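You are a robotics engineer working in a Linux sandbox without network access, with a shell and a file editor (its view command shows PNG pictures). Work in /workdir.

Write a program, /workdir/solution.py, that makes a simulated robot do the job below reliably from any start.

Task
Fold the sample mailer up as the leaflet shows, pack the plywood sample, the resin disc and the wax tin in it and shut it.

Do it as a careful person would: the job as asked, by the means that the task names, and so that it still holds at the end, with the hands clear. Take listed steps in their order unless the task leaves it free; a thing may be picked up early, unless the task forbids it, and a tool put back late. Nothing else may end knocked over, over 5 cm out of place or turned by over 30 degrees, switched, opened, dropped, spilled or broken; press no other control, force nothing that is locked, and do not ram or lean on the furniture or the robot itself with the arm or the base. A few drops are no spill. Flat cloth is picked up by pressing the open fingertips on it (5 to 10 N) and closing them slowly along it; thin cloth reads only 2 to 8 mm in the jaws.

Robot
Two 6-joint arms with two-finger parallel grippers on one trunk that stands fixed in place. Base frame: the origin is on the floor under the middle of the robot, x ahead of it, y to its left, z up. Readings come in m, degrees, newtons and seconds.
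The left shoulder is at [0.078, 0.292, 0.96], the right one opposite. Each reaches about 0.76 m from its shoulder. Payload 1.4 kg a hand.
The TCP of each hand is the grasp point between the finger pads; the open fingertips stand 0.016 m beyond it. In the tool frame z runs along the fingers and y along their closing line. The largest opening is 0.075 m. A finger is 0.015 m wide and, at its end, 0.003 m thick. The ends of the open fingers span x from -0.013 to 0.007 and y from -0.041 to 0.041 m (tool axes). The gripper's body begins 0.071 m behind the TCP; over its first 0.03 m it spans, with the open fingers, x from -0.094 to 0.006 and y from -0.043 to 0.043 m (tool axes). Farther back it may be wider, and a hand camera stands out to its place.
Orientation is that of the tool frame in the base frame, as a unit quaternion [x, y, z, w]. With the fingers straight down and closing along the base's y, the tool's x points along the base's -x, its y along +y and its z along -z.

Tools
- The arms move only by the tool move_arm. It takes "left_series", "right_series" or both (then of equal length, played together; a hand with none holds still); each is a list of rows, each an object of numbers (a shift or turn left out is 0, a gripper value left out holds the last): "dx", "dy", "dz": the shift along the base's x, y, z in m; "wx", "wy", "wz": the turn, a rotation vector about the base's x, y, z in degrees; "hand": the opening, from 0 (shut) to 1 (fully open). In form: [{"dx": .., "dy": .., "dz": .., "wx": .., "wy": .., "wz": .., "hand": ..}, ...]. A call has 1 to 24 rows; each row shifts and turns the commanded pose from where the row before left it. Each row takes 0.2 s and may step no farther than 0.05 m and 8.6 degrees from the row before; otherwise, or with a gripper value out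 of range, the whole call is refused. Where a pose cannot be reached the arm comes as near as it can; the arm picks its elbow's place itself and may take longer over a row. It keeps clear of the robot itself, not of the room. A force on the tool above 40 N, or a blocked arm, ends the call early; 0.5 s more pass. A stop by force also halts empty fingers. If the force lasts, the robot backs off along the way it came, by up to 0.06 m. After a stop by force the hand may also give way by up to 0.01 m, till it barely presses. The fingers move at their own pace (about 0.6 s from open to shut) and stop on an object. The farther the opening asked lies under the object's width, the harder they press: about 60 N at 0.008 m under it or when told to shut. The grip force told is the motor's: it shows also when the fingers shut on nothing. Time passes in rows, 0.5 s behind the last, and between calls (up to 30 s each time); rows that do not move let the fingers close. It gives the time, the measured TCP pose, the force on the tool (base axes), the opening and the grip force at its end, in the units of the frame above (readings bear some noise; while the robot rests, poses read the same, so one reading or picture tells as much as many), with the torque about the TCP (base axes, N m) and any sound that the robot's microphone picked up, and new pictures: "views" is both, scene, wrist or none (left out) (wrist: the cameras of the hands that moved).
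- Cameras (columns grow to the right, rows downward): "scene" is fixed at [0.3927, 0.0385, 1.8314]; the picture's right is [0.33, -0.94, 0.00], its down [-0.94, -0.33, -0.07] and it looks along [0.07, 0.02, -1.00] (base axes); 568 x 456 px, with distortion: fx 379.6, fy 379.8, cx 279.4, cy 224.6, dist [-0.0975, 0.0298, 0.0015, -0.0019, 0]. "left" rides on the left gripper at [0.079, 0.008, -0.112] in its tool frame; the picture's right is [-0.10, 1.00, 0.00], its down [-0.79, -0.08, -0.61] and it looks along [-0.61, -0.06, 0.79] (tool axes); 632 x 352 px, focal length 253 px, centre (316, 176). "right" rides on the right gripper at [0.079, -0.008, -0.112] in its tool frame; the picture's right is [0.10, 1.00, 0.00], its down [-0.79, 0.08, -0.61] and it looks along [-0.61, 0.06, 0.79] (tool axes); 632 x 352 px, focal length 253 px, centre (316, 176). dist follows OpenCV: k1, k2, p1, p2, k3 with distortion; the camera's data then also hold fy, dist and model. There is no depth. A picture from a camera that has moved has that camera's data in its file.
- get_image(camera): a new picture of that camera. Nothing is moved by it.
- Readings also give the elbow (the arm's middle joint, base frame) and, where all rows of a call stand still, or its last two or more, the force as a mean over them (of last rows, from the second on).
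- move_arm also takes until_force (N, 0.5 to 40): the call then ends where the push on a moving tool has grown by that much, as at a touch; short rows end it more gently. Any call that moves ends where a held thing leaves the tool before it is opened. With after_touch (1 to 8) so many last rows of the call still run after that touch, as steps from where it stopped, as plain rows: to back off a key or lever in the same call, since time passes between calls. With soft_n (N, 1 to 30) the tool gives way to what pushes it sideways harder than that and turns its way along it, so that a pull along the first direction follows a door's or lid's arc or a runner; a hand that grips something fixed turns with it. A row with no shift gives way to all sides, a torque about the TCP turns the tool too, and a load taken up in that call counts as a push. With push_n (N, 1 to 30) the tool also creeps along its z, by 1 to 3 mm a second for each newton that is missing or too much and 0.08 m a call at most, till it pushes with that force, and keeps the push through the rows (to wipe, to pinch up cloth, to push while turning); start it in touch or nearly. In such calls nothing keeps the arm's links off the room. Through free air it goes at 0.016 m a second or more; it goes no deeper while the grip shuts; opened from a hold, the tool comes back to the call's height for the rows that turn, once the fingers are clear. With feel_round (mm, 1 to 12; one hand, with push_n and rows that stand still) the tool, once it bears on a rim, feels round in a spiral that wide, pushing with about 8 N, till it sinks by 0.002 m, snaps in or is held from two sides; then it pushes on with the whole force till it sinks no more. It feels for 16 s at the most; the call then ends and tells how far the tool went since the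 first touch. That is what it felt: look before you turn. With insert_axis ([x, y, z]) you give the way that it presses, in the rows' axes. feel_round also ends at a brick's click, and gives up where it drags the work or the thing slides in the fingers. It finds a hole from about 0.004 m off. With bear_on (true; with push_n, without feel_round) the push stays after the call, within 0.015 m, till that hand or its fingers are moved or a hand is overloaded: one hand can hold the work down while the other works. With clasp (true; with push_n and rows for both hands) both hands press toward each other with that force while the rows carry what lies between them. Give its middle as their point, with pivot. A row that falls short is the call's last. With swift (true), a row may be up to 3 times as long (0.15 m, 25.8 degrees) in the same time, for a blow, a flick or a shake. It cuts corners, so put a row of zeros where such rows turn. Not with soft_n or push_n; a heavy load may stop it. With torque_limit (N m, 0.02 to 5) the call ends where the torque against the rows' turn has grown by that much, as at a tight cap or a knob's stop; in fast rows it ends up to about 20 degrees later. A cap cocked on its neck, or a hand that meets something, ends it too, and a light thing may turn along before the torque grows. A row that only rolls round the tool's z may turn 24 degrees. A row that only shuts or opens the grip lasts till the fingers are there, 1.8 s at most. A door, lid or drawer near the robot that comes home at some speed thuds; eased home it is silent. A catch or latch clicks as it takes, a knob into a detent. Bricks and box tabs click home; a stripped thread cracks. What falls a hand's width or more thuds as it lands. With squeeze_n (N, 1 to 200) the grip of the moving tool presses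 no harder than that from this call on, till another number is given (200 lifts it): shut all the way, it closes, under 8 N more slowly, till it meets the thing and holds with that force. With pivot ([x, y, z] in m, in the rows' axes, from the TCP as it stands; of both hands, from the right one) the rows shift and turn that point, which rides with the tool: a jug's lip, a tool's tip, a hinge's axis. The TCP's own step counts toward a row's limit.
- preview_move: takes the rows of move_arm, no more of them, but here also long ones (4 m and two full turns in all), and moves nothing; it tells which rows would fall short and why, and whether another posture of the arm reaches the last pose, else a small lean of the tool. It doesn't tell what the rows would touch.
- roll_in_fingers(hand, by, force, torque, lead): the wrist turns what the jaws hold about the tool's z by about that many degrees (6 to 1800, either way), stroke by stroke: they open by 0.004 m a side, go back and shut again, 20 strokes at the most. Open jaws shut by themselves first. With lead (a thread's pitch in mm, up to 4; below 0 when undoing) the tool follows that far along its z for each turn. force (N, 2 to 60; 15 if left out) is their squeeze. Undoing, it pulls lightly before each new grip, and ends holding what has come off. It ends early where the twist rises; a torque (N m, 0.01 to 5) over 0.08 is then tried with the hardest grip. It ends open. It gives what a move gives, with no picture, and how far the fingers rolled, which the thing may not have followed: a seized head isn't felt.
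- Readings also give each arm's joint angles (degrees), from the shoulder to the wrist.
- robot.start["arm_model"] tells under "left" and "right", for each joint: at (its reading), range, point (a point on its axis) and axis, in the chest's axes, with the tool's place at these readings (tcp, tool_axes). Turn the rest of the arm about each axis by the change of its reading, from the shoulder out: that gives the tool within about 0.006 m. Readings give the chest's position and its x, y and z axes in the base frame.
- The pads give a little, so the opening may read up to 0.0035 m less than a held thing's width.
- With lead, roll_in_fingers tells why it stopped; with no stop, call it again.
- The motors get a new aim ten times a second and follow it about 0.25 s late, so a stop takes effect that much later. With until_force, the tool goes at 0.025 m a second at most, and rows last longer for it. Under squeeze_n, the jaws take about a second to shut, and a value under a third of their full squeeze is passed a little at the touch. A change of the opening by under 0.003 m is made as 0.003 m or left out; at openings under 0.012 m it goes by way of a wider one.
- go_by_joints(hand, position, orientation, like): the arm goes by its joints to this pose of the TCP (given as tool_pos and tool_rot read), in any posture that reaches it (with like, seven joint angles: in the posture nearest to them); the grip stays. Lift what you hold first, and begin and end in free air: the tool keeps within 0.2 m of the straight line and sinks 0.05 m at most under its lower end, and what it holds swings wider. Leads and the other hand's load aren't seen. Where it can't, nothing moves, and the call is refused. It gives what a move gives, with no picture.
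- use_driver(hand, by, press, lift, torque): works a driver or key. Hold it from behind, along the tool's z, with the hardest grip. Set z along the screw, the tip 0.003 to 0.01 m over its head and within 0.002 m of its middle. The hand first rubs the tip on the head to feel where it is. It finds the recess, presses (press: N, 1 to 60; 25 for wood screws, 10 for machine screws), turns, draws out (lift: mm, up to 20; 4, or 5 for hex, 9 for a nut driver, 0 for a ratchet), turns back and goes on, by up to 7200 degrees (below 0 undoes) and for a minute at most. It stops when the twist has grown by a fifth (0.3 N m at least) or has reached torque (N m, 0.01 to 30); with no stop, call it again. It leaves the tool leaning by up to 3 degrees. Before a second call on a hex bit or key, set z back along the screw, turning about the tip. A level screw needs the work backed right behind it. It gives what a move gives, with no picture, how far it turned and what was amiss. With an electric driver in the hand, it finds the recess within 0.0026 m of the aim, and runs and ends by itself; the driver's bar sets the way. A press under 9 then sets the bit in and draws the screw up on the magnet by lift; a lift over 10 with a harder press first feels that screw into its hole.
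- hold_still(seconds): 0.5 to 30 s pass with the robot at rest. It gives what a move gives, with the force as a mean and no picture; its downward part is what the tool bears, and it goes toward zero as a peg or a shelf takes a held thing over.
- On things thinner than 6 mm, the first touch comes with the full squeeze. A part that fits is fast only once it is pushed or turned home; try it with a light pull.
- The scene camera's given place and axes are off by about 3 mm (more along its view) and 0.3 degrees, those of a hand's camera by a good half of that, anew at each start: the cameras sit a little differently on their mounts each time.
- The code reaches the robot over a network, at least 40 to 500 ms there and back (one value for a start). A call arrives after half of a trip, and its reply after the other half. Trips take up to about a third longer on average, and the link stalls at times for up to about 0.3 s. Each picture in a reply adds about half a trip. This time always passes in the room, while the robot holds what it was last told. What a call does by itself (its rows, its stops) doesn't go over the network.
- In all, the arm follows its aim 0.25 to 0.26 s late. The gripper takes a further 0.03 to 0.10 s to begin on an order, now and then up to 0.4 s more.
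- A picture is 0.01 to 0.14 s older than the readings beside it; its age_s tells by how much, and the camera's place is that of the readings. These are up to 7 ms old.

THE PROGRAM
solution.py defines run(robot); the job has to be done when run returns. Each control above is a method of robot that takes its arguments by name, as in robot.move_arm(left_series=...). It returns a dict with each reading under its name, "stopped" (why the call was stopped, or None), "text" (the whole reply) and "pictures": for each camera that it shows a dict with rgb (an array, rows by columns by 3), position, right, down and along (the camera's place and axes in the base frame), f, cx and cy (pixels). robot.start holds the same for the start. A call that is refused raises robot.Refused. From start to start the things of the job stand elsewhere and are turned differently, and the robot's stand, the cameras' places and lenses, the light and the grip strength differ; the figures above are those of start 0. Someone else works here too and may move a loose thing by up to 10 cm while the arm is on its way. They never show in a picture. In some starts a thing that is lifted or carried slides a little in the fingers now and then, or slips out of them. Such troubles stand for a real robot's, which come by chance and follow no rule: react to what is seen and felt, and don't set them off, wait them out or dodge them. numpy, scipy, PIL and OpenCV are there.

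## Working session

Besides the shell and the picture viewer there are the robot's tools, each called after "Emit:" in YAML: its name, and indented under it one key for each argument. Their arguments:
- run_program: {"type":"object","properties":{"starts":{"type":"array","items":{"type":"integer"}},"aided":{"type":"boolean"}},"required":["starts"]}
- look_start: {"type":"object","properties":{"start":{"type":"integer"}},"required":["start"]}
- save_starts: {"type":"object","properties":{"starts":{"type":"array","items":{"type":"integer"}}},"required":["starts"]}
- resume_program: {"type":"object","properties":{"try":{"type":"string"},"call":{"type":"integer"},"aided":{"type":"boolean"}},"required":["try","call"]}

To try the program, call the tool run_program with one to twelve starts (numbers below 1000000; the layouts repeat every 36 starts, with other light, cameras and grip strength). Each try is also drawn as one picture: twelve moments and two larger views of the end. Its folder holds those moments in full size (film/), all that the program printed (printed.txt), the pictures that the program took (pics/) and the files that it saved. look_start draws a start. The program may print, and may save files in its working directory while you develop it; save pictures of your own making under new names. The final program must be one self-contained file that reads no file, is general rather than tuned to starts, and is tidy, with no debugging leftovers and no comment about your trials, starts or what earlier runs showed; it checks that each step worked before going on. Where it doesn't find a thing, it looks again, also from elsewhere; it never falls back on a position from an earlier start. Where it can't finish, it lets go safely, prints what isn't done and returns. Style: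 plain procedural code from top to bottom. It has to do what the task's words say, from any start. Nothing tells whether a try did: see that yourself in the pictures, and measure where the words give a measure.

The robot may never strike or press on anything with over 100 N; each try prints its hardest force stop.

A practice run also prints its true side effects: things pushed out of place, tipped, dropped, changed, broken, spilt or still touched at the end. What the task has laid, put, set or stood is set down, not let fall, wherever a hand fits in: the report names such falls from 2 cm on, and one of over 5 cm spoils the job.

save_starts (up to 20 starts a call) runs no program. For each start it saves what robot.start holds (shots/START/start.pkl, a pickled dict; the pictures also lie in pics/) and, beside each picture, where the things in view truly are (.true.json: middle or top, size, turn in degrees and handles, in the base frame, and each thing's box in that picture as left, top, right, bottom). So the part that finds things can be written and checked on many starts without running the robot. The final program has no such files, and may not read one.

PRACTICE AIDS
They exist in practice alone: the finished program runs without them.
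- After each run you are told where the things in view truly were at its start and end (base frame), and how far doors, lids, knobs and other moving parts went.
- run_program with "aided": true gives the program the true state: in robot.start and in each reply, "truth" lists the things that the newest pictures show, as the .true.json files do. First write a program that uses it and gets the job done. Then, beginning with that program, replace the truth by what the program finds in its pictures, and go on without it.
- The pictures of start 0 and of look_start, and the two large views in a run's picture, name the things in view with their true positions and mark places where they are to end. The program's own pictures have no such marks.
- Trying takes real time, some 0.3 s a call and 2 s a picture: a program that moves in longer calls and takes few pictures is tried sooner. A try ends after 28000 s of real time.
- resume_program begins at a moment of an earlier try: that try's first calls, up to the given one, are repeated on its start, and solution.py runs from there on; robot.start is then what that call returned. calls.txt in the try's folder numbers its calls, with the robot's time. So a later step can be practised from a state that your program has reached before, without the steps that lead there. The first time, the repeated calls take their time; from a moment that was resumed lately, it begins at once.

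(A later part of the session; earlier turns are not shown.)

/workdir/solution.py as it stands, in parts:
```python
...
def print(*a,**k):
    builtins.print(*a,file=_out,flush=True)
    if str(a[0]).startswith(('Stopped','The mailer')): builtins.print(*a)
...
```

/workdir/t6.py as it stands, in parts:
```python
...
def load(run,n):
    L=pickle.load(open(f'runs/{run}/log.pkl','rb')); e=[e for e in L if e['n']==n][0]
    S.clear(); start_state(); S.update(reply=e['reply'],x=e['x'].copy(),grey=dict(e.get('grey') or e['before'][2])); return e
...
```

```bash
cd /workdir && cat src/e_arrange.py
```

```text
# ---------------------------------------------------------------- arranging the table

HAND_FOR = {PLY: "right", DISC: "right", TIN: "left"}
PACKING_LEAN = {PLY: 31, DISC: 39, TIN: 25}
GRASP_HEIGHT = 7.0
MIDDLE = 45j
FRICTION_RADIUS = 135.0
WORK_X = 397.0


def pose_at(place, height, tool, opening=0.0):
    """The pose with the fingertips at this height over a place of the table."""
    return np.array([*place[:2], TABLE + height]) - tool @ TIP, tool, opening


def bearing_of(hand, place):
    return np.degrees(np.arctan2(place[1] - 300 * SIDE[hand], place[0] - 60))


def aside(hand, x=300, y=390):
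    return pose_at((x, y * SIDE[hand]), 200, held(-75 * SIDE[hand], 8, 180), 75)


def way_to(hand, pose, height):
    """Up to a height, across with the wrist turning the way it can, and down to the pose."""
    start, end = (shifted(p, [0, 0, max(0, TABLE + height - (p[0] + p[1] @ TIP)[2])]) for p in (aimed(hand), pose))
    places = np.linspace(start[0], end[0], 7)[1:-1]
    angles = np.linspace(inverse(hand, *start[:2]), inverse(hand, *end[:2]), 7)[1:-1]
    return [start, *[(place, forward(hand, q)[1], start[2]) for place, q in zip(places, angles)], end, pose]


def travel(hand, pose, height=70, speed=200):
    return go(hand, *way_to(hand, pose, height), speed=speed)


def sweep_views():
    """Views of the whole table by all cameras, with the hands out of the way, and again from other places."""
    for x, y in ((300, 390), (260, 520), (450, 330), (250, 230)):
        move(250, **{hand: way_to(hand, aside(hand, x, y), 200) for hand in HANDS})
        yield [shoot(name) for name in ("scene", *HANDS)]


def search_mailer():
    for views in sweep_views():
        before = belief()
        if find_mailer(views) > 0.3 and agreed(look("scene", *HANDS)):
            return
        recall(before)
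    raise Trouble("the mailer is not to be seen")


def search_items(items):
    missing = list(items)
    for views in sweep_views():
        for item in list(missing):
            score, place = max((find_item(item, view) for view in views), key=lambda found: found[0])
            if score > 0.45:
                S["items"][item] = place
                missing.remove(item)
        if not missing:
            return
    raise Trouble(f"the {missing[0]} is not to be seen")


def survey():
    """Finds the mailer, the table's edge, the leaflet and the samples, and learns how the wrists truly stand."""
    search_mailer()
    middle = mailer_frame()[1] + mailer_frame()[0] @ [0, MIDDLE.imag, 0]
    for height, out, turned in ((130, 170, 0), (70, 160, 35)):
        paths = {}
        for hand in HANDS:
            place = np.clip(middle[:2] + [2 * turned - 110, 0], [260, -60], [430, 110]) + [0, out * SIDE[hand]]
            heading = np.degrees(np.arctan2(*(middle[:2] - place)[::-1]))
            paths[hand] = [pose_at(place, height, held(np.clip(heading, -85, 85), 8, 180), 75)]
        move(250, **paths)
        look(*HANDS)
    move(250, **{hand: [pose_at((380, 260 * SIDE[hand]), 200, held(-15 * SIDE[hand], 28, 180), 75)] for hand in HANDS})
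    ahead, views = [shoot(hand) for hand in HANDS], next(sweep_views())
    S.update(edge=find_table_edge(views), leaflet=find_leaflet([views[0], *ahead]))
    search_items(SIZE)


def grasp_for(item, place, leans):
    """The heading and lean with which the hand can take or put the item at this place, or None."""
    hand, room = HAND_FOR[item], free_room([item])
    bearing = bearing_of(hand, place)
    if item == PLY:
        headings = sorted((place[2] + 90, place[2] - 90), key=lambda heading: abs(wrap(heading - bearing)))
    else:
        headings = [bearing - SIDE[hand] * angle for angle in (60, 30, 0, 90, -30, -60)]
    for least in (14, 4):
        for lean in leans:
            for heading in headings:
                tool = held(heading, lean, heading + 180)
                fingers = complex(*place[:2]) + np.array([37j, -37j]) * np.exp(1j * np.radians(heading))
                if room_at(room, fingers).min() > least and all(
                        reachable(hand, pose_at(place, height, tool)) for height in (0, 65)):
                    return heading, lean
    return None


def draw_near(item):
    """Hooks the fingers behind an item that lies too far away, and draws it towards the shoulder."""
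    hand, place = HAND_FOR[item], S["items"][item]
    bearing = bearing_of(hand, place)
    tool, outward = held(bearing - 90 * SIDE[hand], 52, bearing + 180), np.array([cos(bearing), sin(bearing), 0])
    behind = place + outward * ((footprint(item, place[2]) @ outward[:2]).max() + 24)
    if margin(hand, pose_at(behind, 35, tool)) < 0 or (place - 130 * outward)[0] < S["edge"] + 50:
        raise Trouble(f"the {item} lies out of reach")
    if not travel(hand, pose_at(behind, 8, tool), 40, 120):
        return
    go(hand, pose_at(behind - 130 * outward, 8, tool), speed=80)
    go(hand, pose_at(behind - 115 * outward, 70, tool))
    S["items"][item] = place - 120 * outward


def holds(item):
    return -6 < S["reply"][HAND_FOR[item] + "_opening"] * 1000 - SIZE[item][0] < 4


def tip_height(hand):
    return (true_arm(hand)[0] + true_arm(hand)[1] @ TIP)[2] - TABLE


def pick(item, leans):
    """Takes an item off the table; returns the lean of the grasp, or None where no grasp of these leans reaches it."""
    hand, opening = HAND_FOR[item], SIZE[item][0] + 26
    ahead, missed = 0.0, False
    for _ in range(8):
        grasp = grasp_for(item, S["items"][item], leans)
        if grasp is None:
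            return None
        heading, lean = grasp
        tool, forward_way = held(heading, lean, heading + 180), np.array([cos(heading), sin(heading), 0])
        travel(hand, pose_at(S["items"][item], 60, tool, opening), 70)
        score, place = find_item(item, shoot(hand), S["items"][item], 130)
        say(f'see {item} {score:.2f} {place} was {S["items"][item]} grasp {heading:.0f} {lean}')
        if score < 0.4:
            search_items([item])
            continue
        moved, S["items"][item] = place - S["items"][item], place
        if missed and abs(moved @ forward_way) > 5:
            ahead += 3 * np.sign(moved @ forward_way)
        twist, missed = wrap(2 * moved[2]) / 2, False
        if np.hypot(*moved[:2]) > 22 or abs(twist) > 15 or grasp_for(item, place, [lean]) is None:
            continue
        tool, place = turn([0, 0, twist]) @ tool, place + forward_way * (ahead + lean / 8) * (item != PLY)
        go(hand, pose_at(place, 32, tool, opening), speed=90)
        if go(hand, pose_at(place, GRASP_HEIGHT, tool, opening), speed=70):
            go(hand, pose_at(place, GRASP_HEIGHT, tool), squeeze_n=25)
            S["grasp height"] = max(GRASP_HEIGHT, tip_height(hand))
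            go(hand, pose_at(place, S["grasp height"] + 29, tool), speed=90)
            say(f'lifted {item} at {S["grasp height"]:.1f}', hand)
            if holds(item):
                S["carried"] = item
                return lean
        go(hand, pose_at(place, GRASP_HEIGHT + 4, tool, opening), pose_at(place, 60, tool, opening), squeeze_n=200)
        missed = True
    raise Trouble(f"the {item} cannot be picked up")


def release(item, play):
    """Lowers the item till it stands, and opens the fingers by so much."""
    hand = HAND_FOR[item]
    press(hand, 6, 3)
    go(hand, (*aimed(hand)[:2], SIZE[item][0] + play), squeeze_n=200)
    S["carried"] = None


def carry(item, place, tool):
    """Carries the item in the hand to a place, just high enough to pass over the others."""
    hand, height = HAND_FOR[item], S["grasp height"] + 29
    travel(hand, pose_at(place, height, tool), height, 130)


def set_down(item, place, tool):
    """Sets the item in the hand down at a place of the table; False if it has slipped out on the way."""
    hand = HAND_FOR[item]
    carry(item, place, tool)
    if not holds(item):
        go(hand, (*aimed(hand)[:2], 75), squeeze_n=200)
        S["carried"] = None
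        return False
    go(hand, pose_at(place, S["grasp height"] + 6, tool), speed=70)
    release(item, 20)
    let_go(hand, 55)
    S["items"][item] = np.array(place, float)
    return True


def park(item):
    """Puts an item aside, clear of the folding, and turned so that it is easy to pack."""
    hand = HAND_FOR[item]
    for _ in range(5):
        lean = pick(item, (min(31, PACKING_LEAN[item]), 15, 0, 30, 40, -15, -28, -34, -39))
        if lean is None:
            draw_near(item)
            continue
        room, first = free_room([item]), max(S["edge"] + 65, 380 if item == PLY else 330)
        r, origin = mailer_frame()
        blank = (EDGE @ r.T + origin)[:, :2]
        for place in [(x, y * SIDE[hand], 90) for y in (410, 470) for x in np.arange(first, 560, 20)]:
            grasp = grasp_for(item, place, [lean])
            free = min(room_at(room, place[0] + 1j * place[1]) - 25, np.linalg.norm(blank - place[:2], axis=1).min())
            if grasp and free > 55 and grasp_for(item, place, [PACKING_LEAN[item]]):
                break
        else:
            place, grasp = S["items"][item], None
        if set_down(item, place, held(grasp[0], lean, grasp[0] + 180) if grasp else aimed(hand)[1]):
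            say(f'parked {item} {np.array(place)}', hand)
            return
        search_items([item])
    raise Trouble(f"the {item} cannot be put aside")


def edge_pushes():
    """All pushes on the flat blank's rim, as complex numbers counted from its middle.

    Returns the rim, and for each push the finger's place, the outward direction there, the blank's shift and turn
    for each mm of the finger's way, and the length of that way."""
    room = cv2.distanceTransform(1 - filled((600, 600), [panel[3] + 300 for panel in PANELS.values()]), cv2.DIST_L2, 5)
    free = room[tuple(np.round(EDGE + 18 * EDGE_NORMAL + 300).astype(int).T[:2])] > 16
    points, outward = EDGE @ [1, 1j, 0] - MIDDLE, EDGE_NORMAL @ [1, 1j, 0]
    straight = (np.roll(outward, 2) / np.roll(outward, -2)).real > 0.85
    chosen, slant, length = (grid.ravel() for grid in np.meshgrid(
        np.flatnonzero(free & straight)[::4], (-16, 0, 16), (12, 25, 42, 65, 95, 130, 175, 230)))
    force = -outward[chosen] * np.exp(1j * np.radians(slant))
    spin = (points[chosen].conj() * force).imag / FRICTION_RADIUS ** 2 + 1e-9
    speed = abs(force + 1j * spin * points[chosen])
    return points[free][::6], points[chosen] + 4 * outward[chosen], outward[chosen], force / speed, spin / speed, length


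RIM, PUSH_AT, PUSH_OUT, PUSH_SHIFT, PUSH_SPIN, PUSH_LENGTH = edge_pushes()


def pushed(middle, facing, shares):
    """The blank's middle and facing after these shares of each push, and the finger's place."""
    spin = np.exp(1j * PUSH_SPIN * PUSH_LENGTH * np.array(shares)[:, None])
    middles = middle + facing * PUSH_SHIFT * (spin - 1) / (1j * PUSH_SPIN)
    return middles, facing * spin, middles + facing * spin * PUSH_AT


def remoteness(middle, facing, goal):
    """How far the blank is from its goal; far to the side, where the samples wait, counts more."""
    off = middle - goal
    return np.hypot(np.hypot(off.real, 0.6 * off.imag), 220 * np.angle(facing * 1j)) + np.maximum(0, abs(off.imag) - 90)


def rate_pushes(middle, facing, goal, room):
    """The blank's middle and facing after each push, and how far it then is from the goal; infinite if unsafe."""
    middles, facings, fingers = pushed(middle, facing, (0, 0.25, 0.5, 0.75, 1))
    fingers[0] += 12 * facing * PUSH_OUT
    gaps = room_at(room, middles[..., None] + facings[..., None] * RIM).min(2)
    arm = fingers - 60 - 300j * np.sign(fingers[2].imag)
    outward = (np.diff(fingers, axis=0) / arm[1:]).real * abs(arm[1:]) / abs(np.diff(fingers, axis=0))
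    safe = ((gaps.min(0) >= min(14, gaps[0, 0])) & (middles.real.min(0) > min(S["edge"] + 70, middle.real - 2))
            & (fingers.real.min(0) > max(S["edge"] + 16, 235)) & (room_at(room, fingers).min(0) > 45)
            & (abs(arm[1:]) < 530 - 100 * outward).all(0) & (abs(arm) < 640).all(0))
    return middles[-1], facings[-1], np.where(safe, remoteness(middles[-1], facings[-1], goal), np.inf)


def push_tool(hand, track):
    """An attitude in which the fingertips trail the wrist all along this track, so that they cannot dig in."""
    way = (track[-1] - track[0]) / abs(track[-1] - track[0])
    arm = track.mean() - 60 - 300j * SIDE[hand]
    runs = np.diff(track[1:]) / abs(np.diff(track[1:]))
    headings = sorted(-SIDE[hand] * np.array([25, 70, 115]), key=lambda a: abs(wrap(a - np.angle(way, deg=True))))
    for back in (0, 14, 28, 40):
        lean = 24 * way - back * arm / abs(arm)
        for heading in headings:
            tool = held(heading, min(abs(lean), 48), np.angle(lean, deg=True))
            trail = ((tool @ [-44, 0, -180]) @ [1, 1j, 0] / runs).real
            if trail.min() > 35 and all(reachable(hand, pose_at((z.real, z.imag), height, tool))
                                        for z in track[[0, len(track) // 2, -1]] for height in (0, 60)):
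                return tool
    return None


def strokes(goal, stalls):
    """Strokes of a fingertip that take the blank towards its goal, the best first: track, force and result.

    Each push on the rim is rated together with the best one after it; places where a push has just stalled are
    shunned. Where none helps, the fingertip drags the blank by its top, which then follows about half of the way."""
    r, origin = mailer_frame()
    facing, room = complex(*r[:2, 0]), free_room()
    middle = complex(*origin[:2]) + facing * MIDDLE
    middles, facings, first = rate_pushes(middle, facing, goal, room)
    first[(abs(middle + facing * PUSH_AT - np.array(stalls)[:, None]) < 22).any(0)] = np.inf
    order = np.argsort(first)[:np.isfinite(first).sum()]
    order = np.r_[order[:50], order[50:650:6]]
    second = np.array([min(first[k], rate_pushes(middles[k], facings[k], goal, room)[2].min() + 5) for k in order])
    for k, after in sorted(zip(order, second), key=lambda pair: 0.25 * first[pair[0]] + pair[1]):
        if after < max(60, remoteness(middle, facing, goal) - 30) and PUSH_LENGTH[k] > min(20 * len(stalls), 40):
            middles, facings, fingers = pushed(middle, facing, np.linspace(0, 1, int(PUSH_LENGTH[k] / 45) + 2))
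            yield np.r_[fingers[0, k] + 12 * facing * PUSH_OUT[k], fingers[:, k]], 7, middles[-1, k], facings[-1, k]
    for length, start in [(length, start) for length in (70, 45, 25) for start in (-0.5, -1, -1.5)]:
        way = (goal - middle) * min(1, length / abs(goal - middle))
        track = middle + way * np.linspace(start, start + 2, 5)
        if track.real.min() > S["edge"] + 25:
            yield track, 12, middle + way, facing


def stroke(hand, tool, track, force):
    """Draws a fingertip along a track, bearing down lightly."""
    places = np.c_[track.real, track.imag]
    if abs(aimed(OTHER[hand])[0][1]) < 380:
        go(OTHER[hand], aside(OTHER[hand]), speed=250)
    if not travel(hand, pose_at(places[0], 7, tool), 60):
        travel(hand, aside(hand), 130)
        return
    press(hand, force, 3)
    level, lead = (aimed(hand)[0] + tool @ TIP)[2] - TABLE, np.zeros(2)
    lowest = level - 5
    for place in places[1:]:
        if not go(hand, pose_at(place + lead, level, tool), speed=110):
            break
        miss = pose_at(place, level, tool)[0] - true_arm(hand)[0]
        lead = np.clip(lead + 0.8 * miss[:2], -15, 15)
        level = max(lowest, level + np.clip((lift_force(hand) - force) / 4, -1.5, 3))
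    go(hand, shifted((*true_arm(hand)[:2], 0.0), [0, 0, 60]))


def blank_goal():
    """The pose for the flat blank: before the robot with the lid away, between the table's edge and the leaflet."""
    return np.array([max(min(WORK_X, leaflet_at(0, 110) - 266), S["edge"] + 92), 0, -90])


def slide_blank():
    """Pushes the flat blank by its rim till it lies at its goal."""
    goal, stalls = blank_goal(), []
    for _ in range(24):
        off = S["x"][POSE] - goal
        if abs(off[0]) < 9 and abs(off[1]) < 20 and abs(wrap(off[2])) < 3:
            S["x"][2] = wrap(S["x"][2])
            return
        for track, force, middle, facing in strokes(complex(*goal[:2]) - 1j * MIDDLE, stalls):
            hand = "left" if track.mean().imag > 0 else "right"
            tool = push_tool(hand, track)
            if tool is not None:
                break
        else:
            raise Trouble("the hands cannot get at the blank")
        stroke(hand, tool, track, force)
        end = middle - facing * MIDDLE
        S["x"][POSE] = end.real, end.imag, np.angle(facing, deg=True)
        may_have_slid(12, 6)
        if look("scene")[0]:
            look(hand)
        else:
            search_mailer()
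        stalled = np.linalg.norm((S["x"][POSE] - goal - off) * [1, 1, 3]) < 7
        stalls = [*stalls, track[1]] if stalled else []
        say(f'{hand} {force} planned {end:.0f} {np.angle(facing, deg=True):.0f} est {S["x"][POSE]}')
    raise Trouble("the blank will not go to its place")
```

```bash
cd /workdir && cat src/c_move.py; cat src/z_debug.py
```

```text
# ---------------------------------------------------------------- moving
# A pose is (TCP position, tool axes, opening), truly, in the base frame.

def aim_as_read(hands):
    """Notes that these hands' next rows count from where they now stand."""
    for hand in hands:
        S["sent"][hand] = (*read_pose(hand), S["sent"][hand][2])


def take(reply):
    S["reply"] = reply
    S["clicks"] += reply["text"].count("click")
    if reply["stopped"]:
        aim_as_read(HANDS)
    return reply


def command_for(hand, position, tool):
    """The pose to ask for so that the hand truly gets to this one, or as near as its joints allow."""
    outward = (position - [60, 300 * SIDE[hand], 0]) * [1, 1, 0]
    for back in range(0, 90, 2):
        q = inverse(hand, position - back * outward / np.linalg.norm(outward), tool) - S["x"][OFFSETS[hand]]
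        if q[2] > RANGE[2, 0] + 8:
            break
    return forward(hand, np.clip(q, RANGE[:, 0] + 3, RANGE[:, 1] - 3))[:2]


def aimed(hand):
    """The true pose that the hand was last sent to."""
    position, tool, opening = S["sent"][hand]
    return (*forward(hand, inverse(hand, position, tool) + S["x"][OFFSETS[hand]])[:2], opening)


def margin(hand, pose):
    """Degrees left to the nearest joint limit at this pose."""
    q = inverse(hand, pose[0], pose[1]) - S["x"][OFFSETS[hand]]
    return min((q - RANGE[:, 0]).min(), (RANGE[:, 1] - q).min())


def move(speed=150.0, **paths):
    """Takes one hand or both through their lists of poses, in step."""
    options = {key: paths.pop(key) for key in list(paths) if key not in HANDS}
    rows = {hand: [] for hand in paths}
    for k in range(max(len(path) for path in paths.values())):
        legs, count = {}, 1.0
        for hand, path in paths.items():
            position, tool, opening = path[min(k, len(path) - 1)]
            position, tool = command_for(hand, position, tool)
            shift, spin = position - S["sent"][hand][0], turn_between(S["sent"][hand][1], tool)
            count = max(count, np.linalg.norm(shift) / (0.2 * speed), np.linalg.norm(spin) / 8.4)
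            legs[hand], S["sent"][hand] = (shift, spin, opening), (position, tool, opening)
        count = int(np.ceil(count - 1e-6))
        for hand, (shift, spin, opening) in legs.items():
            values = [*(shift / count / 1000), *(spin / count), min(1.0, opening / 75)]
            rows[hand] += [dict(zip(("dx", "dy", "dz", "wx", "wy", "wz", "hand"), map(float, values)))] * count
    for first in range(0, max(len(series) for series in rows.values()), 24):
        reply = take(S["robot"].move_arm(**{hand + "_series": series[first:first + 24]
                                            for hand, series in rows.items()}, **options))
        if reply["stopped"]:
            return False
        if "out of reach" in reply["text"]:
            wait(0.6)
            aim_as_read(paths)
            return False
    return True


def shifted(pose, shift):
    return pose[0] + shift, pose[1], pose[2]


def press(hand, force, stiffness=6.0, reach=26.0):
    """Lowers a hand in small steps till it bears on something with this force; False if it meets nothing firm."""
    top, depth = aimed(hand), 0.0
    while depth < reach:
        missing = force - lift_force(hand)
        if missing < -4 or missing < 2 and true_arm(hand)[0][2] > top[0][2] - depth + 0.8:
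            return True
        depth += np.clip(missing / stiffness, 1.0, 3.5)
        if not go(hand, shifted(top, [0, 0, -depth]), speed=40):
            break
    return False


def held(heading, lean=0.0, toward=0.0):
    """Tool axes: the camera looks along heading, and the hand leans from upright towards a direction."""
    return turn([-lean * sin(toward), lean * cos(toward), 0]) @ turn([0, 0, heading]) @ DOWN


def at(hand, tip, tool, opening=0.0, finger=0):
    """A pose given in the mailer's frame as for the right hand, mirrored for the left.

    tip is the place of the middle between the fingertips, or, with finger, of the pad's end on that side."""
    position = np.array(tip, float) - tool @ (TIP + [0, finger * opening / 2, 0])
    if hand == "left":
        position, tool = position * [-1, 1, 1], np.diag([-1.0, 1, 1]) @ tool @ np.diag([1.0, -1, 1])
    r, origin = mailer_frame()
    return origin + r @ position, r @ tool, opening


def local(hand, pose, finger=0):
    """Where the fingertip is in this pose, in the terms of at()."""
    r, origin = mailer_frame()
    side = -SIDE[hand]
    return r.T @ (pose[0] + pose[1] @ (TIP + [0, side * finger * pose[2] / 2, 0]) - origin) * [side, 1, 1]


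def tip_of(hand, finger=0):
    return local(hand, (*true_arm(hand)[:2], S["reply"][hand + "_opening"] * 1000), finger)


def wrist_balls(hand, pose):
    """The hand and its wrist as balls: centre and radius."""
    position, tool, _ = pose
    _, _, points, axes = forward(hand, inverse(hand, position, tool))
    gripper = np.array([[-3, 0, 0, 14], [-14, 0, -40, 26], [-20, 22, -86, 30], [-20, -22, -86, 30], [-68, 22, -86, 30],
                        [-68, -22, -86, 30], [-44, 0, -130, 40], [30, 0, -125, 18], [78, 0, -120, 22]], float)
    motors = [[*points[4], 45], [*(points[3] + points[4]) / 2, 45], [*(points[4] + 60 * SIDE[hand] * axes[4]), 36]]
    return np.vstack([np.c_[position + gripper[:, :3] @ tool.T, gripper[:, 3]], motors])


def reachable(hand, pose):
    """Whether the arm gets to this pose with its joints off their limits and its wrist off the chest."""
    if margin(hand, pose) < 5:
        return False
    wrist = wrist_balls(hand, pose)
    beyond = np.maximum(0, np.c_[wrist[:, 0] - 168, abs(wrist[:, 1]) - 400, abs(wrist[:, 2] - 885) - 35])
    return (np.linalg.norm(beyond, axis=1) - wrist[:, 3]).min() > 20


def go(hand, *poses, speed=150.0, **options):
    return move(speed, **{hand: list(poses)}, **options)


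def finger_skin(opening):
    """Points on the surface of both fingers, in the tool frame."""
    z = np.arange(14, -60, -1.5)
    back, thick = (np.interp(-z, (-14, 12, 60), values) for values in ((-5, -25.6, -60), (2.3, 6.4, 24)))
    return np.vstack([np.c_[back + (7 - back) * a, s * (opening / 2 + thick * b), z]
                      for a in (0, 0.33, 0.67, 1) for b in (0, 1) for s in (1, -1)])


def against(hand, panel, spot, angles, tool, gap=0.0, opening=0.0, finger=0, level=False):
    """The pose in which a finger just touches a panel's outer face, its tip opposite a spot of the flat blank.

    As in at(), all is given as for the right hand. With level, the finger is not put lower than the spot."""
    r, shift = panel_frames(angles)[panel]
    away = -r[:, 2]
    if level and away[2] < 0:
        away = away * [1, 1, 0] / np.hypot(*away[:2])
    skin, ray = finger_skin(opening), r.T @ away
    skin = [*spot, 0] + (skin[finger * skin[:, 1] >= 0] - TIP - [0, finger * opening / 2, 0]) @ (r.T @ tool).T
    backs = -skin[:, 2] / ray[2]
    corners = cv2.convexHull(PANELS[panel][3][:, :2].astype(np.float32))[:, 0]
    runs, offsets = np.roll(corners, -1, 0) - corners, (skin + backs[:, None] * ray)[:, None, :2] - corners
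    inside = (runs[:, 0] * offsets[..., 1] - runs[:, 1] * offsets[..., 0] >= 0).all(1)
    return at(hand, r @ [*spot, 0] + shift + away * (backs[inside].max(initial=0) + gap), tool, opening, finger)


def hold(hand, spot, tool, force=22):
    """Presses the card down at a spot, and keeps pressing while the other hand works."""
    for _ in range(3):
        place = at(hand, (*spot, 6), tool)[0]
        go(hand, at(hand, (*spot, 70), tool))
        may_have_slid(1, 0.5)
        look(hand)
        if np.linalg.norm(at(hand, (*spot, 6), tool)[0] - place) < 10:
            break
        let_go(hand, 40)
    go(hand, at(hand, (*spot, 6), tool))
    if not (press(hand, force) or press(hand, force, 10)):
        raise Trouble(f"the {hand} hand cannot hold the mailer down")


def wait(seconds):
    take(S["robot"].hold_still(seconds=seconds))


def lift_force(hand):
    return S["reply"][hand + "_force"][2]


def let_go(hand, rise=50.0):
    go(hand, shifted(aimed(hand), [0, 0, rise]))


def follow(hand, poses, lead=(0, 0, 0), speed=120):
    """Takes a hand through these poses against a load: each aim leads its pose by what the hand trailed before.

    Returns False, at once, where the hand is blocked."""
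    lead = np.array(lead, float)
    for pose in poses:
        arrived = go(hand, shifted(pose, lead), speed=speed) or "left the tool" in S["reply"]["text"]
        miss = pose[0] - true_arm(hand)[0]
        if not arrived or miss[2] < -7:
            return False
        lead = np.clip(lead + 0.8 * miss, [-28, -28, -7], [28, 28, 10])
    return True
# ==== development only
import pickle, copy, time, os
np.set_printoptions(precision=1, suppress=True, linewidth=220)
LOG=[]; MOVES=[]; T0=time.time()
import builtins, traceback
_out=open('debug.txt','w')
def print(*a,**k):
    builtins.print(*a,file=_out,flush=True)
    if str(a[0]).startswith(('Stopped','The mailer')): builtins.print(*a)
SHORT={'front wall':'front','back wall':'back','lid':'lid','tuck flap':'flap'}
for _h in HANDS:
    SHORT.update({_h+' '+a:_h+' '+b for a,b in (('front ear','front ear'),('back ear','back ear'),('lid wing','wing'),('outer wall','outer'),('wall top','top'),('inner wall','inner'))})
def abbr(n): return ''.join(w[0] for w in n.split()).upper() if ' ' in n else n
def truth_of(r):
    T={k:t for k,(n,t) in S.get('T',{}).items() if n>S['n']-3}
    T.update({t['name']:t for t in (r.get('truth') or []) if t['name'] not in T or S.get('last',0)>=S['T'][t['name']][0]})
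    return T,{SHORT[k[14:]]:t['now'] for k,t in T.items() if k[14:] in SHORT}
def say(tag,*hands,**kw):
    r=S['reply']; T,A=truth_of(r); m=T.get('sample mailer')
    print(f"#{S.get('n',0)} {r['time']:.0f}s/{time.time()-T0:.0f} {tag}",*[f"{h[0].upper()} {tip_of(h,kw.get('finger',0))} F{np.array(r[h+'_force'])} o{r[h+'_opening']*1000:.0f}" for h in hands],
          ' '.join(f"{abbr(k)}={A[k]:.1f}" for k in CREASES if k in A and abs(A[k])>=0.3), (f"M{np.array(m['centre'])*1000} {m['yaw']:.0f} t{m['tilt']}" if m else ''),flush=True)
def est(tag=''):
    sd=np.sqrt(np.diag(S['cov']))[FOLDS]
    print('   est',tag,S['x'][POSE],' '.join(f"{abbr(k)}={a:.0f}~{s:.0f}" for (k,a),s in zip(folds().items(),sd) if abs(a)>=2),flush=True)
_take=take
def take(reply):
    S['n']=S['last']=S.get('n',0)+1
    extra=[x for x in reply['text'].split('\n') if x and not x.startswith(('left_','right_','time','chest','stops so far')) and 'joints allow' not in x]
    if any('as much as was asked' in x for x in extra): pass
    elif extra or reply['stopped']: print('   !!',S['n'],[x[:260] for x in extra] or reply['stopped'],flush=True)
    MOVES.append((S['n'],copy.deepcopy(S['sent']),{k:v for k,v in reply.items() if k!='pictures'},S['x'].copy()))
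    return _take(reply)
_use=use_picture
def use_picture(name,picture):
    before=(S['x'].copy(),S['cov'].copy(),dict(S['grey']))
    share=_use(name,picture)
    LOG.append(dict(n=S['n'],name=name,picture=picture,reply={k:v for k,v in S['reply'].items() if k!='pictures'},before=before,x=S['x'].copy(),share=share))
    if share is None or share<0.7: print('   pic',S['n'],name,share and round(share,2))
    return share
def note(*a): print('   ',*a,flush=True)
def merge(r):
    """keeps the newest truth of each thing"""
    if r.get('truth'):
        for t in r['truth']: S.setdefault('T',{})[t['name']]=(S['n'],t)
def photo(name):
    r=S['robot'].get_image(camera=name); S['n']=S.get('n',0)+1; merge(r)
    if 'click' in r['text']: print('   !! click in picture'); S['clicks']+=r['text'].count('click')
    return r['pictures'][name]
def shoot(name):
    picture=photo(name)
    LOG.append(dict(n=S['n'],name=name,picture=picture,reply={k:v for k,v in S['reply'].items() if k!='pictures'},x=S['x'].copy(),shot=True,grey=dict(S['grey'])))
    return view_of(name,picture)
def things():
    T=truth_of(S['reply'])[0]
    print('   true',*[f"{n[:3]} {np.array(T[n]['centre'])*1000} y{T[n]['yaw']:.0f} t{T[n].get('tilt')}" for n in SIZE if n in T],'| est',*[f"{n[:3]} {p}" for n,p in S['items'].items()],flush=True)
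def checkpoint():
    pickle.dump({k:v for k,v in S.items() if k!='robot'},open(f"state_{S['n']}.pkl",'wb')); print('   checkpoint',S['n'],flush=True)
def restore(robot,path):
    S.update(pickle.load(open(path,'rb'))); S['robot']=robot; S['reply']=dict(S['reply'],**{k:v for k,v in robot.start.items() if k!='pictures'}) if 'left_tool_pos' in robot.start else S['reply']
def aided_start(robot):
    start_state(); S.update(robot=robot,reply=robot.start,pictures={},n=0)
    S['sent']={h:(*read_pose(h),75.0) for h in HANDS}
    m=truth_of(robot.start)[0]['sample mailer']
    for j,v in enumerate([m['centre'][0]*1000,m['centre'][1]*1000,m['yaw']]): reset(j,v,0.6)
def snap(*names):
    for n in names: photo(n)
_run=run
def run(robot):
    try: experiment(robot)
    except Exception: print('Stopped by',traceback.format_exc()[-900:])
    finally: pickle.dump(LOG,open('log.pkl','wb')); pickle.dump(MOVES,open('moves.pkl','wb'))
def sync():
    """aided: take mailer pose and folds from the truth"""
    T,A=truth_of(S['reply']); m=T.get('sample mailer')
    if m:
        for j,v in enumerate([m['centre'][0]*1000,m['centre'][1]*1000,m['yaw']]): reset(j,v,0.6)
    expect(A,0.5)
def rewind(robot,run,state,n):
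    """state of an earlier checkpoint, with the commands and estimate of call n of that run"""
    restore(robot,f'/workdir/runs/{state}')
    m=[m for m in pickle.load(open(f'/workdir/runs/{run}/moves.pkl','rb')) if m[0]<=n][-1]
    S['sent'],S['x'],S['n']=m[1],m[3],n
    if 'left_tool_pos' not in robot.start or robot.start['time']==0: S['reply']=m[2]
def tab(hand,tag):
    A=truth_of(S['reply'])[1]; o,t,i=[A.get(hand+' '+k,np.nan) for k in('outer','top','inner')]; r=S['reply']
    print(f"#{S['n']} {tag} fr={A.get('front',np.nan):.1f} bk={A.get('back',np.nan):.1f} O={o:.1f} T={t:.1f} I={i:.1f} tab x={98.2+58*cos(o)+6.9*cos(o+t)+59.2*cos(o+t+i):.2f} z={1.3+58*sin(o)+6.9*sin(o+t)+59.2*sin(o+t+i):.2f} open {r[hand+'_opening']*1000:.1f} grip {r[hand+'_grip_force']:.0f} F{np.array(r[hand+'_force'])} tip {tip_of(hand)}",flush=True)
def full(hand,tag,cams=('scene','left','right')):
    A={}
    for c in cams: snap(c); A.update(truth_of(S['reply'])[1])
    o,t,i=[A.get(hand+' '+k,np.nan) for k in('outer','top','inner')]; r=S['reply']
    print(f"#{S['n']} {tag} O={o:.1f} T={t:.1f} I={i:.1f} x={98.2+58*cos(o)+6.9*cos(o+t)+59.2*cos(o+t+i):.1f} fr={A.get('front',np.nan):.1f} bk={A.get('back',np.nan):.1f}",*[f"| {h[0]} {tip_of(h)} F{np.array(r[h+'_force'])} o{r[h+'_opening']*1000:.1f} g{r[h+'_grip_force']:.0f}" for h in (hand,OTHER[hand])],flush=True)
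def balls(hand, pose):
    """The hand and forearm as balls: centre and radius."""
    position, tool, _ = pose
    _, _, points, axes = forward(hand, inverse(hand, position, tool))
    local = np.array([[-3, 0, 0, 14], [-14, 0, -40, 26], [-20, 22, -86, 30], [-20, -22, -86, 30], [-68, 22, -86, 30],
                      [-68, -22, -86, 30], [-44, 0, -130, 40], [30, 0, -125, 18], [78, 0, -120, 22]], float)
    links = [[*points[4], 45], [*(points[3] + points[4]) / 2, 45], [*(points[4] + 60 * SIDE[hand] * axes[4]), 36]]
    links += [[*(points[3] + (points[2] - points[3]) * k / 5), 45] for k in range(6)]
    return np.vstack([np.c_[position + local[:, :3] @ tool.T, local[:, 3]], links])


def apart(a, b):
    return (np.linalg.norm(a[:, None, :3] - b[:, :3], axis=2) - a[:, 3:] - b[:, 3]).min()
```

```bash
cd /workdir && cat > q1.py <<'EOF'
import pickle, sys, numpy as np
np.set_printoptions(precision=1, suppress=True, linewidth=200)
import importlib.util
src=open('runs/083_start143/solution.py').read() if False else open('solution.py').read()
import os
os.chdir('/tmp')
g={'__name__':'x'}
exec(compile(src,'sol','exec'),g)
M=pickle.load(open('/workdir/runs/083_start143/moves.pkl','rb'))
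for n,sent,r,x in M:
    if 48<=n<=57:
        p,t,o=sent['right']
        print(n,'t',r['time'],'sent',p,t[:,2],'read',np.array(r['right_tool_pos'])*1000,'q',r['right_joint angles'],'F',r['right_force'], 'elbow',r['right_elbow'])
        print('   ',[l for l in r['text'].split('\n') if not l.startswith(('left_','right_','time','chest'))])
EOF
python3 q1.py; cat src/a_model.py | sed -n 1,167p
```

```text
48 t 72.5 sent [ 571.7 -237.2  809.7] [ 0.   0.5 -0.9] read [ 571.5 -239.1  810. ] q [1.8, 64.7, 0.0, 44.2, 68.6, 60.3, -80.8] F [-6.1, 0.9, 0.3] elbow [0.3189, -0.292, 1.073]
    ["right joints allow a turn about the tool's z of: [20.0, -30.0]"]
50 t 78.8 sent [ 584.2 -221.3  809.4] [-0.   0.5 -0.9] read [ 580.1 -221.9  821.6] q [-4.2, 79.7, 0.0, 20.7, 82.8, 62.2, 80.2] F [1.8, -0.1, -1.2] elbow [0.3392, -0.32, 1.0072]
    ["right joints allow a turn about the tool's z of: [30.0, 0.0]"]
51 t 80.1 sent [ 584.2 -221.3  809.4] [-0.   0.5 -0.9] read [ 587.5 -220.2  813. ] q [-4.0, 78.4, 0.0, 25.3, 78.8, 62.2, 87.9] F [-6.9, 0.4, 1.5] elbow [0.3381, -0.3191, 1.0129]
    ["right joints allow a turn about the tool's z of: [30.0, 0.0]"]
53 t 86.7 sent [ 652.2 -203.3  746.7] [ 0.7  0.1 -0.7] read [ 627.9 -198.2  810.2] q [11.1, 52.9, 0.0, 72.0, 20.0, 84.1, -38.0] F [-7.1, -1.0, 0.8] elbow [0.286, -0.255, 1.1188]
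    ["right joints allow a turn about the tool's z of: [160.0, -80.0]", 'stops so far: 1, the hardest at 47 N', 'stopped in row 24 (right hand): the force on the tool passed its limit at 47 N (the readings are from after the stop); the commanded pose is now the measured one']
54 t 90.9 sent [ 652.2 -203.3  746.7] [ 0.7  0.1 -0.7] read [ 658.1 -203.1  749.8] q [14.4, 60.9, 0.0, 89.5, -20.0, 93.8, -88.7] F [-3.1, -1.4, 1.8] elbow [0.3032, -0.2384, 1.0879]
    ["right joints allow a turn about the tool's z of: [210.0, -20.0]", 'stops so far: 1, the hardest at 47 N']
55 t 93.6 sent [ 524.2 -224.6  747.3] [ 0.7  0.1 -0.7] read [ 532.9 -226.9  752. ] q [15.7, 46.4, 0.0, 128.1, -44.7, 94.9, -88.2] F [2.8, -0.1, -2.5] elbow [0.263, -0.2432, 1.1421]
    ["right joints allow a turn about the tool's z of: [210.0, -20.0]", 'stops so far: 1, the hardest at 47 N']
56 t 95.2 sent [ 539.3 -222.   809.4] [ 0.7  0.1 -0.7] read [ 545.3 -223.9  812.3] q [15.7, 34.7, 0.0, 125.8, -30.3, 94.9, -88.2] F [0.3, 0.3, -2.5] elbow [0.224, -0.2538, 1.177]
    ["right joints allow a turn about the tool's z of: [210.0, -20.0]", 'stops so far: 1, the hardest at 47 N']
57 t 98.9 sent [ 486.  -236.1  810.2] [ 0.   0.5 -0.9] read [ 491.5 -236.9  813.9] q [2.2, 41.7, 0.0, 86.2, 48.6, 59.7, -81.4] F [0.3, -0.4, 1.5] elbow [0.256, -0.292, 1.1571]
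    ["right joints allow a turn about the tool's z of: [210.0, -30.0]", 'stops so far: 1, the hardest at 47 N']
"""Folds the sample mailer as its leaflet shows, packs the three samples in it and shuts it.

The samples are put aside and the flat blank is pushed before the robot. One hand then holds the card down while the
other bends each crease far enough that it springs back to square: front and back walls, ears, and the side walls,
whose tabs click into the bottom. The samples are set in, the lid's wings and flap are bent, and the flap is tucked
in. After each step a model of the mailer is fitted to the pictures, and a step that has not worked is done again.
"""
import cv2
import numpy as np
from scipy.spatial.transform import Rotation

# Lengths are in mm and angles in degrees. The mailer's own frame has its origin on the table under the middle of
# the bottom panel, x along the box (left end negative), y towards the lid and z up.
TABLE = 740.0
CARD = 2.6
HANDS = ("left", "right")
SIDE = {"left": 1, "right": -1}
OTHER = {"left": "right", "right": "left"}
DOWN = np.diag([-1.0, 1.0, -1.0])
TIP = np.array([1.0, 0.0, 14.0])
FINGER_END = np.array([[x, y, z] for z, xs, ys in ((14, (-5, 7), (0, 2.3)), (-12, (-25.6, 7.7), (0, 6.4)))
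                       for x in xs for y in ys])
RANGE = np.array([[-148, 173], [-88, 118], [16, 175], [-88, 88], [2, 178], [-118, 118]], float)
S = {}


class Trouble(Exception):
    pass


def turn(vector):
    """Rotation matrix of a rotation vector."""
    angle = np.radians(np.sqrt(np.dot(vector, vector)))
    if angle < 1e-9:
        return np.eye(3)
    x, y, z = np.radians(vector) / angle
    k = np.array([[0, -z, y], [z, 0, -x], [-y, x, 0]])
    return np.eye(3) + np.sin(angle) * k + (1 - np.cos(angle)) * k @ k


def turn_between(a, b):
    return np.degrees(Rotation.from_matrix(b @ a.T).as_rotvec())


def wrap(angle):
    return (angle + 180) % 360 - 180


def sin(angle):
    return np.sin(np.radians(angle))


def cos(angle):
    return np.cos(np.radians(angle))


# ---------------------------------------------------------------- the arms

def forward(hand, q):
    """TCP position, tool axes, and a point and the axis of each joint."""
    s = SIDE[hand]
    points = np.array([[60, 0, 919], [80, 0, 960], [80, 0, 1224], [325, 0, 1284], [325, 0, 1210], [325, 0, 1175],
                       [281, 0, 1043.7]]) + [0, 300 * s, 0]
    axes = np.array([[0, 0, -s], [0, 1, 0], [0, 1, 0], [0, 1, 0], [s, 0, 0], [0, 0, s]], float)
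    tool = DOWN
    for j, angle in enumerate(q - np.array([0, 0, 90, 90, 90, 0])):
        r = turn(axes[j] * angle)
        points[j + 1:] = points[j] + (points[j + 1:] - points[j]) @ r.T
        axes[j + 1:] = axes[j + 1:] @ r.T
        tool = r @ tool
    return points[6], tool, points[:6], axes


def inverse(hand, position, tool):
    """Joint angles for a TCP pose; the elbow comes out under its range where the pose is too far away."""
    s = SIDE[hand]
    wrist = position - tool @ [44, 0, 166.3] - [60, 300 * s, 960]
    bearing = np.degrees(np.arctan2(wrist[1], wrist[0]))
    pitch, lean, roll = Rotation.from_matrix(turn([0, 0, -bearing]) @ tool @ DOWN).as_euler("YXZ", degrees=True)
    out, up = np.hypot(wrist[0], wrist[1]) + 74 * sin(pitch) - 20, wrist[2] + 74 * cos(pitch)
    bend = np.degrees(np.arccos(np.clip((out ** 2 + up ** 2 - 264 ** 2 - 252.24 ** 2) / (2 * 264 * 252.24), -1, 1)))
    shoulder = np.degrees(np.arctan2(out, up) - np.arctan2(252.24 * sin(bend), 264 + 252.24 * cos(bend)))
    elbow = bend + 13.76
    return np.array([-s * bearing, shoulder, elbow, 180 + pitch - shoulder - elbow, 90 + s * lean, s * roll])


def hand_hulls(opening):
    """Convex pieces of the gripper, in the tool frame."""
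    sections = [(14, -5, 2.3), (-12, -25.6, 6.4), (-60, -60, 24), (-71, -80, 24)]
    pieces = [np.array([[x, y, z] for x in (-94, 6) for y in (-45, 45) for z in (-71, -101)], float)]
    for s in (1, -1):
        for pair in (sections[:2], sections[1:]):
            pieces.append(np.array([[x, s * (opening / 2 + y), z] for z, back, thick in pair
                                    for x in (back, 6) for y in (0, thick)], float))
    return pieces


# ---------------------------------------------------------------- the mailer

def die_cut():
    """Each panel's parent, a point and the axis of its crease, and its outline when flat."""
    notch = [(-11 * cos(a), -104 + 11 * sin(a)) for a in range(0, 181, 30)]
    panels = {
        "bottom": (None, None, None, [(-98.2, -46.5), (98.2, -46.5), (98.2, 46.5), (-98.2, 46.5)]),
        "front": ("bottom", (0, -46.5), (-1, 0), [(-94.8, -104), *notch, (94.8, -104), (94.8, -46.5), (-94.8, -46.5)]),
        "back": ("bottom", (0, 46.5), (1, 0), [(-94.8, 46.5), (94.8, 46.5), (94.8, 104.5), (-94.8, 104.5)]),
        "lid": ("back", (0, 104.5), (1, 0), [(-87, 104.5), (87, 104.5), (87, 194.3), (-87, 194.3)]),
        "flap": ("lid", (0, 194.3), (1, 0), [(-81, 194.3), (81, 194.3), (81, 226), (78, 236), (71, 243), (61, 246),
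                                             (-61, 246), (-71, 243), (-78, 236), (-81, 226)])}
    ear = [(94.8, 50), (135.5, 50), (135.5, 87), (112, 102), (94.8, 102)]
    wing = [(87, 107), (100, 112), (113, 121), (126, 135), (135.5, 150), (135.5, 171), (87, 187)]
    for hand in HANDS:
        s = -SIDE[hand]
        for name, parent, crease, corners in [
                ("front ear", "front", 94.8, [(x, -y) for x, y in ear[::-1]]),
                ("back ear", "back", 94.8, ear),
                ("wing", "lid", 87, wing),
                ("outer", "bottom", 98.2, [(98.2, -47.5), (156.2, -47.5), (156.2, 47.5), (98.2, 47.5)]),
                ("top", hand + " outer", 156.2, [(156.2, -44), (163.1, -44), (163.1, 44), (156.2, 44)]),
                ("inner", hand + " top", 163.1, [(163.1, -43.5), (219, -41), (219, 41), (163.1, 43.5)])]:
            panels[hand + " " + name] = (parent, (s * crease, 0), (0, -s), [(s * x, y) for x, y in corners[::s]])
    return {name: (parent, point and np.array([*point, CARD / 2]), axis and np.array([*axis, 0.0]),
                   np.array([[x, y, CARD / 2] for x, y in corners]))
            for name, (parent, point, axis, corners) in panels.items()}


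PANELS = die_cut()
CREASES = list(PANELS)[1:]


def panel_frames(angles):
    """For each panel the turn and shift that take it from flat to folded, in the mailer's frame."""
    frames = {"bottom": (np.eye(3), np.zeros(3))}
    for name in CREASES:
        parent, point, axis, _ = PANELS[name]
        r, (above, shift) = turn(axis * angles.get(name, 0.0)), frames[parent]
        frames[name] = (above @ r, above @ (point - r @ point) + shift)
    return frames


def edge_samples():
    """Points along all panels' edges, the outward direction at each, and the panel's number."""
    points, normals, owners = [], [], []
    for k, (_, _, _, corners) in enumerate(PANELS.values()):
        for a, b in zip(corners, np.roll(corners, -1, 0)):
            length = np.linalg.norm(b - a)
            count = max(1, int(length / 4))
            for i in range(count):
                points.append(a + (b - a) * (i + 0.5) / count)
                normals.append(np.array([b[1] - a[1], a[0] - b[0], 0]) / length)
                owners.append(k)
    return np.array(points), np.array(normals), np.array(owners)


def carried_by(crease):
    """Which panels move when this crease is bent."""
    names = {crease}
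    for name in CREASES:
        if PANELS[name][0] in names:
            names.add(name)
    return np.array([name in names for name in PANELS])


EDGE, EDGE_NORMAL, EDGE_PANEL = edge_samples()
CARRIED = np.array([carried_by(name)[EDGE_PANEL] for name in CREASES])
```

```bash
cd /workdir && cat >> q1.py <<'EOF'
S=g['S']; g['start_state']()
m={n:(sent,r,x) for n,sent,r,x in M}
S['sent']=m[51][0]; S['x']=m[53][2]
hand='right'
place=np.array([614,-202.5,-6.])
bearing=g['bearing_of'](hand,place)
tool,outward=g['held'](bearing+90,52,bearing+180),np.array([g['cos'](bearing),g['sin'](bearing),0])
behind=place+outward*((g['footprint'](g['PLY'],place[2])@outward[:2]).max()+24)
for p in g['way_to'](hand,g['pose_at'](behind,8,tool),40):
    b=g['wrist_balls'](hand,p)
    print(p[0],g['inverse'](hand,p[0],p[1]),'low',(b[:,2]-b[:,3]-740), 'cmd',g['command_for'](hand,p[0],p[1])[0])
EOF
python3 q1.py | tail -9; ls runs/083_start143/ runs/083_start143/pics | head -40
```

```text
    ["right joints allow a turn about the tool's z of: [210.0, -30.0]", 'stops so far: 1, the hardest at 47 N']
[ 594.6 -215.3  811.9] [-3.5 77.3 27.7 75.2 62.  89.5] low [ 56.5  74.6 108.4 108.4  85.9  85.9 126.  178.4 192.5 153.1 190.1 161.8] cmd [ 584.2 -221.3  809.4]
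[ 605.1 -211.7  808. ] [-1.1 83.2 13.8 75.  67.3 59.2] low [ 53.2  74.9 118.4 104.4 106.1  92.1 135.4 171.9 175.6 163.2 199.8 180.7] cmd [ 588.4 -219.8  804.8]
[ 615.5 -208.2  804.1] [ 2.2 77.  24.  62.1 72.6 30.1] low [ 50.5  76.2 123.5 106.1 128.7 111.3 147.5 157.  143.2 175.7 211.1 202.2] cmd [ 602.9 -217.   799.9]
[ 626.  -204.6  800.3] [ 6.1 65.4 47.  41.8 78.2  1.5] low [ 47.6  75.5 118.9 110.3 139.6 131.  153.7 139.5 110.4 180.7 214.  215.9] cmd [ 616.1 -214.2  794.8]
[ 636.5 -201.   796.4] [ 10.   57.4  66.   22.   84.  -27.2] low [ 44.   70.7 103.6 111.7 129.8 137.8 146.8 124.4  90.2 171.5 202.  214.5] cmd [ 627.9 -211.2  789.6]
[ 646.9 -197.4  792.5] [ 13.3  53.7  81.6   1.5  89.6 -56.5] low [ 39.6  61.   80.3 105.3  98.6 123.6 124.1 114.2  88.2 145.5 172.5 195.6] cmd [ 640.  -207.6  784.3]
[ 657.4 -193.8  788.6] [ 15.4  55.2  92.1 -19.2  94.3 -86.7] low [ 34.6  47.2  54.2  88.9  54.2  88.9  88.7 107.6 100.5 106.  128.8 162.2] cmd [ 652.4 -203.3  778.8]
[ 657.4 -193.8  756.6] [ 15.4  60.3  91.  -23.2  94.3 -86.7] low [  2.6  15.2  22.2  56.9  22.2  56.9  56.7  75.6  68.5  74.   96.8 130.2] cmd [ 652.3 -203.3  746.7]
runs/083_start143/:
calls.txt
debug.txt
film
film.png
log.pkl
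moves.pkl
pics
printed.txt
solution.py
state_1048.pkl
state_247.pkl
state_377.pkl
state_475.pkl
state_519.pkl
state_562.pkl
state_800.pkl
state_886.pkl
state_996.pkl

runs/083_start143/pics:
000_left.json
000_left.png
000_right.json
000_right.png
000_scene.json
000_scene.png
002_scene.json
002_scene.png
003_left.json
003_left.png
004_right.json
004_right.png
005_scene.json
005_scene.png
006_left.json
006_left.png
007_right.json
007_right.png
009_left.json
```

```bash
cd /workdir && python3 final.py && wc solution.py && python3 -c "import ast;ast.parse(open('solution.py').read())" && grep -n -E "say\(|note\(|est\(|checkpoint|things\(|truth|open\(|pickle" solution.py; cp solution.py final_v084.py; cp -r src src_v084
```

```text
unused top-level: set()
long [] lines 2082
 2082 12749 94269 solution.py
1792:        room = [-cv2.pointPolygonTest(other, tuple(point), True) for other in others for point in needed + place]
```

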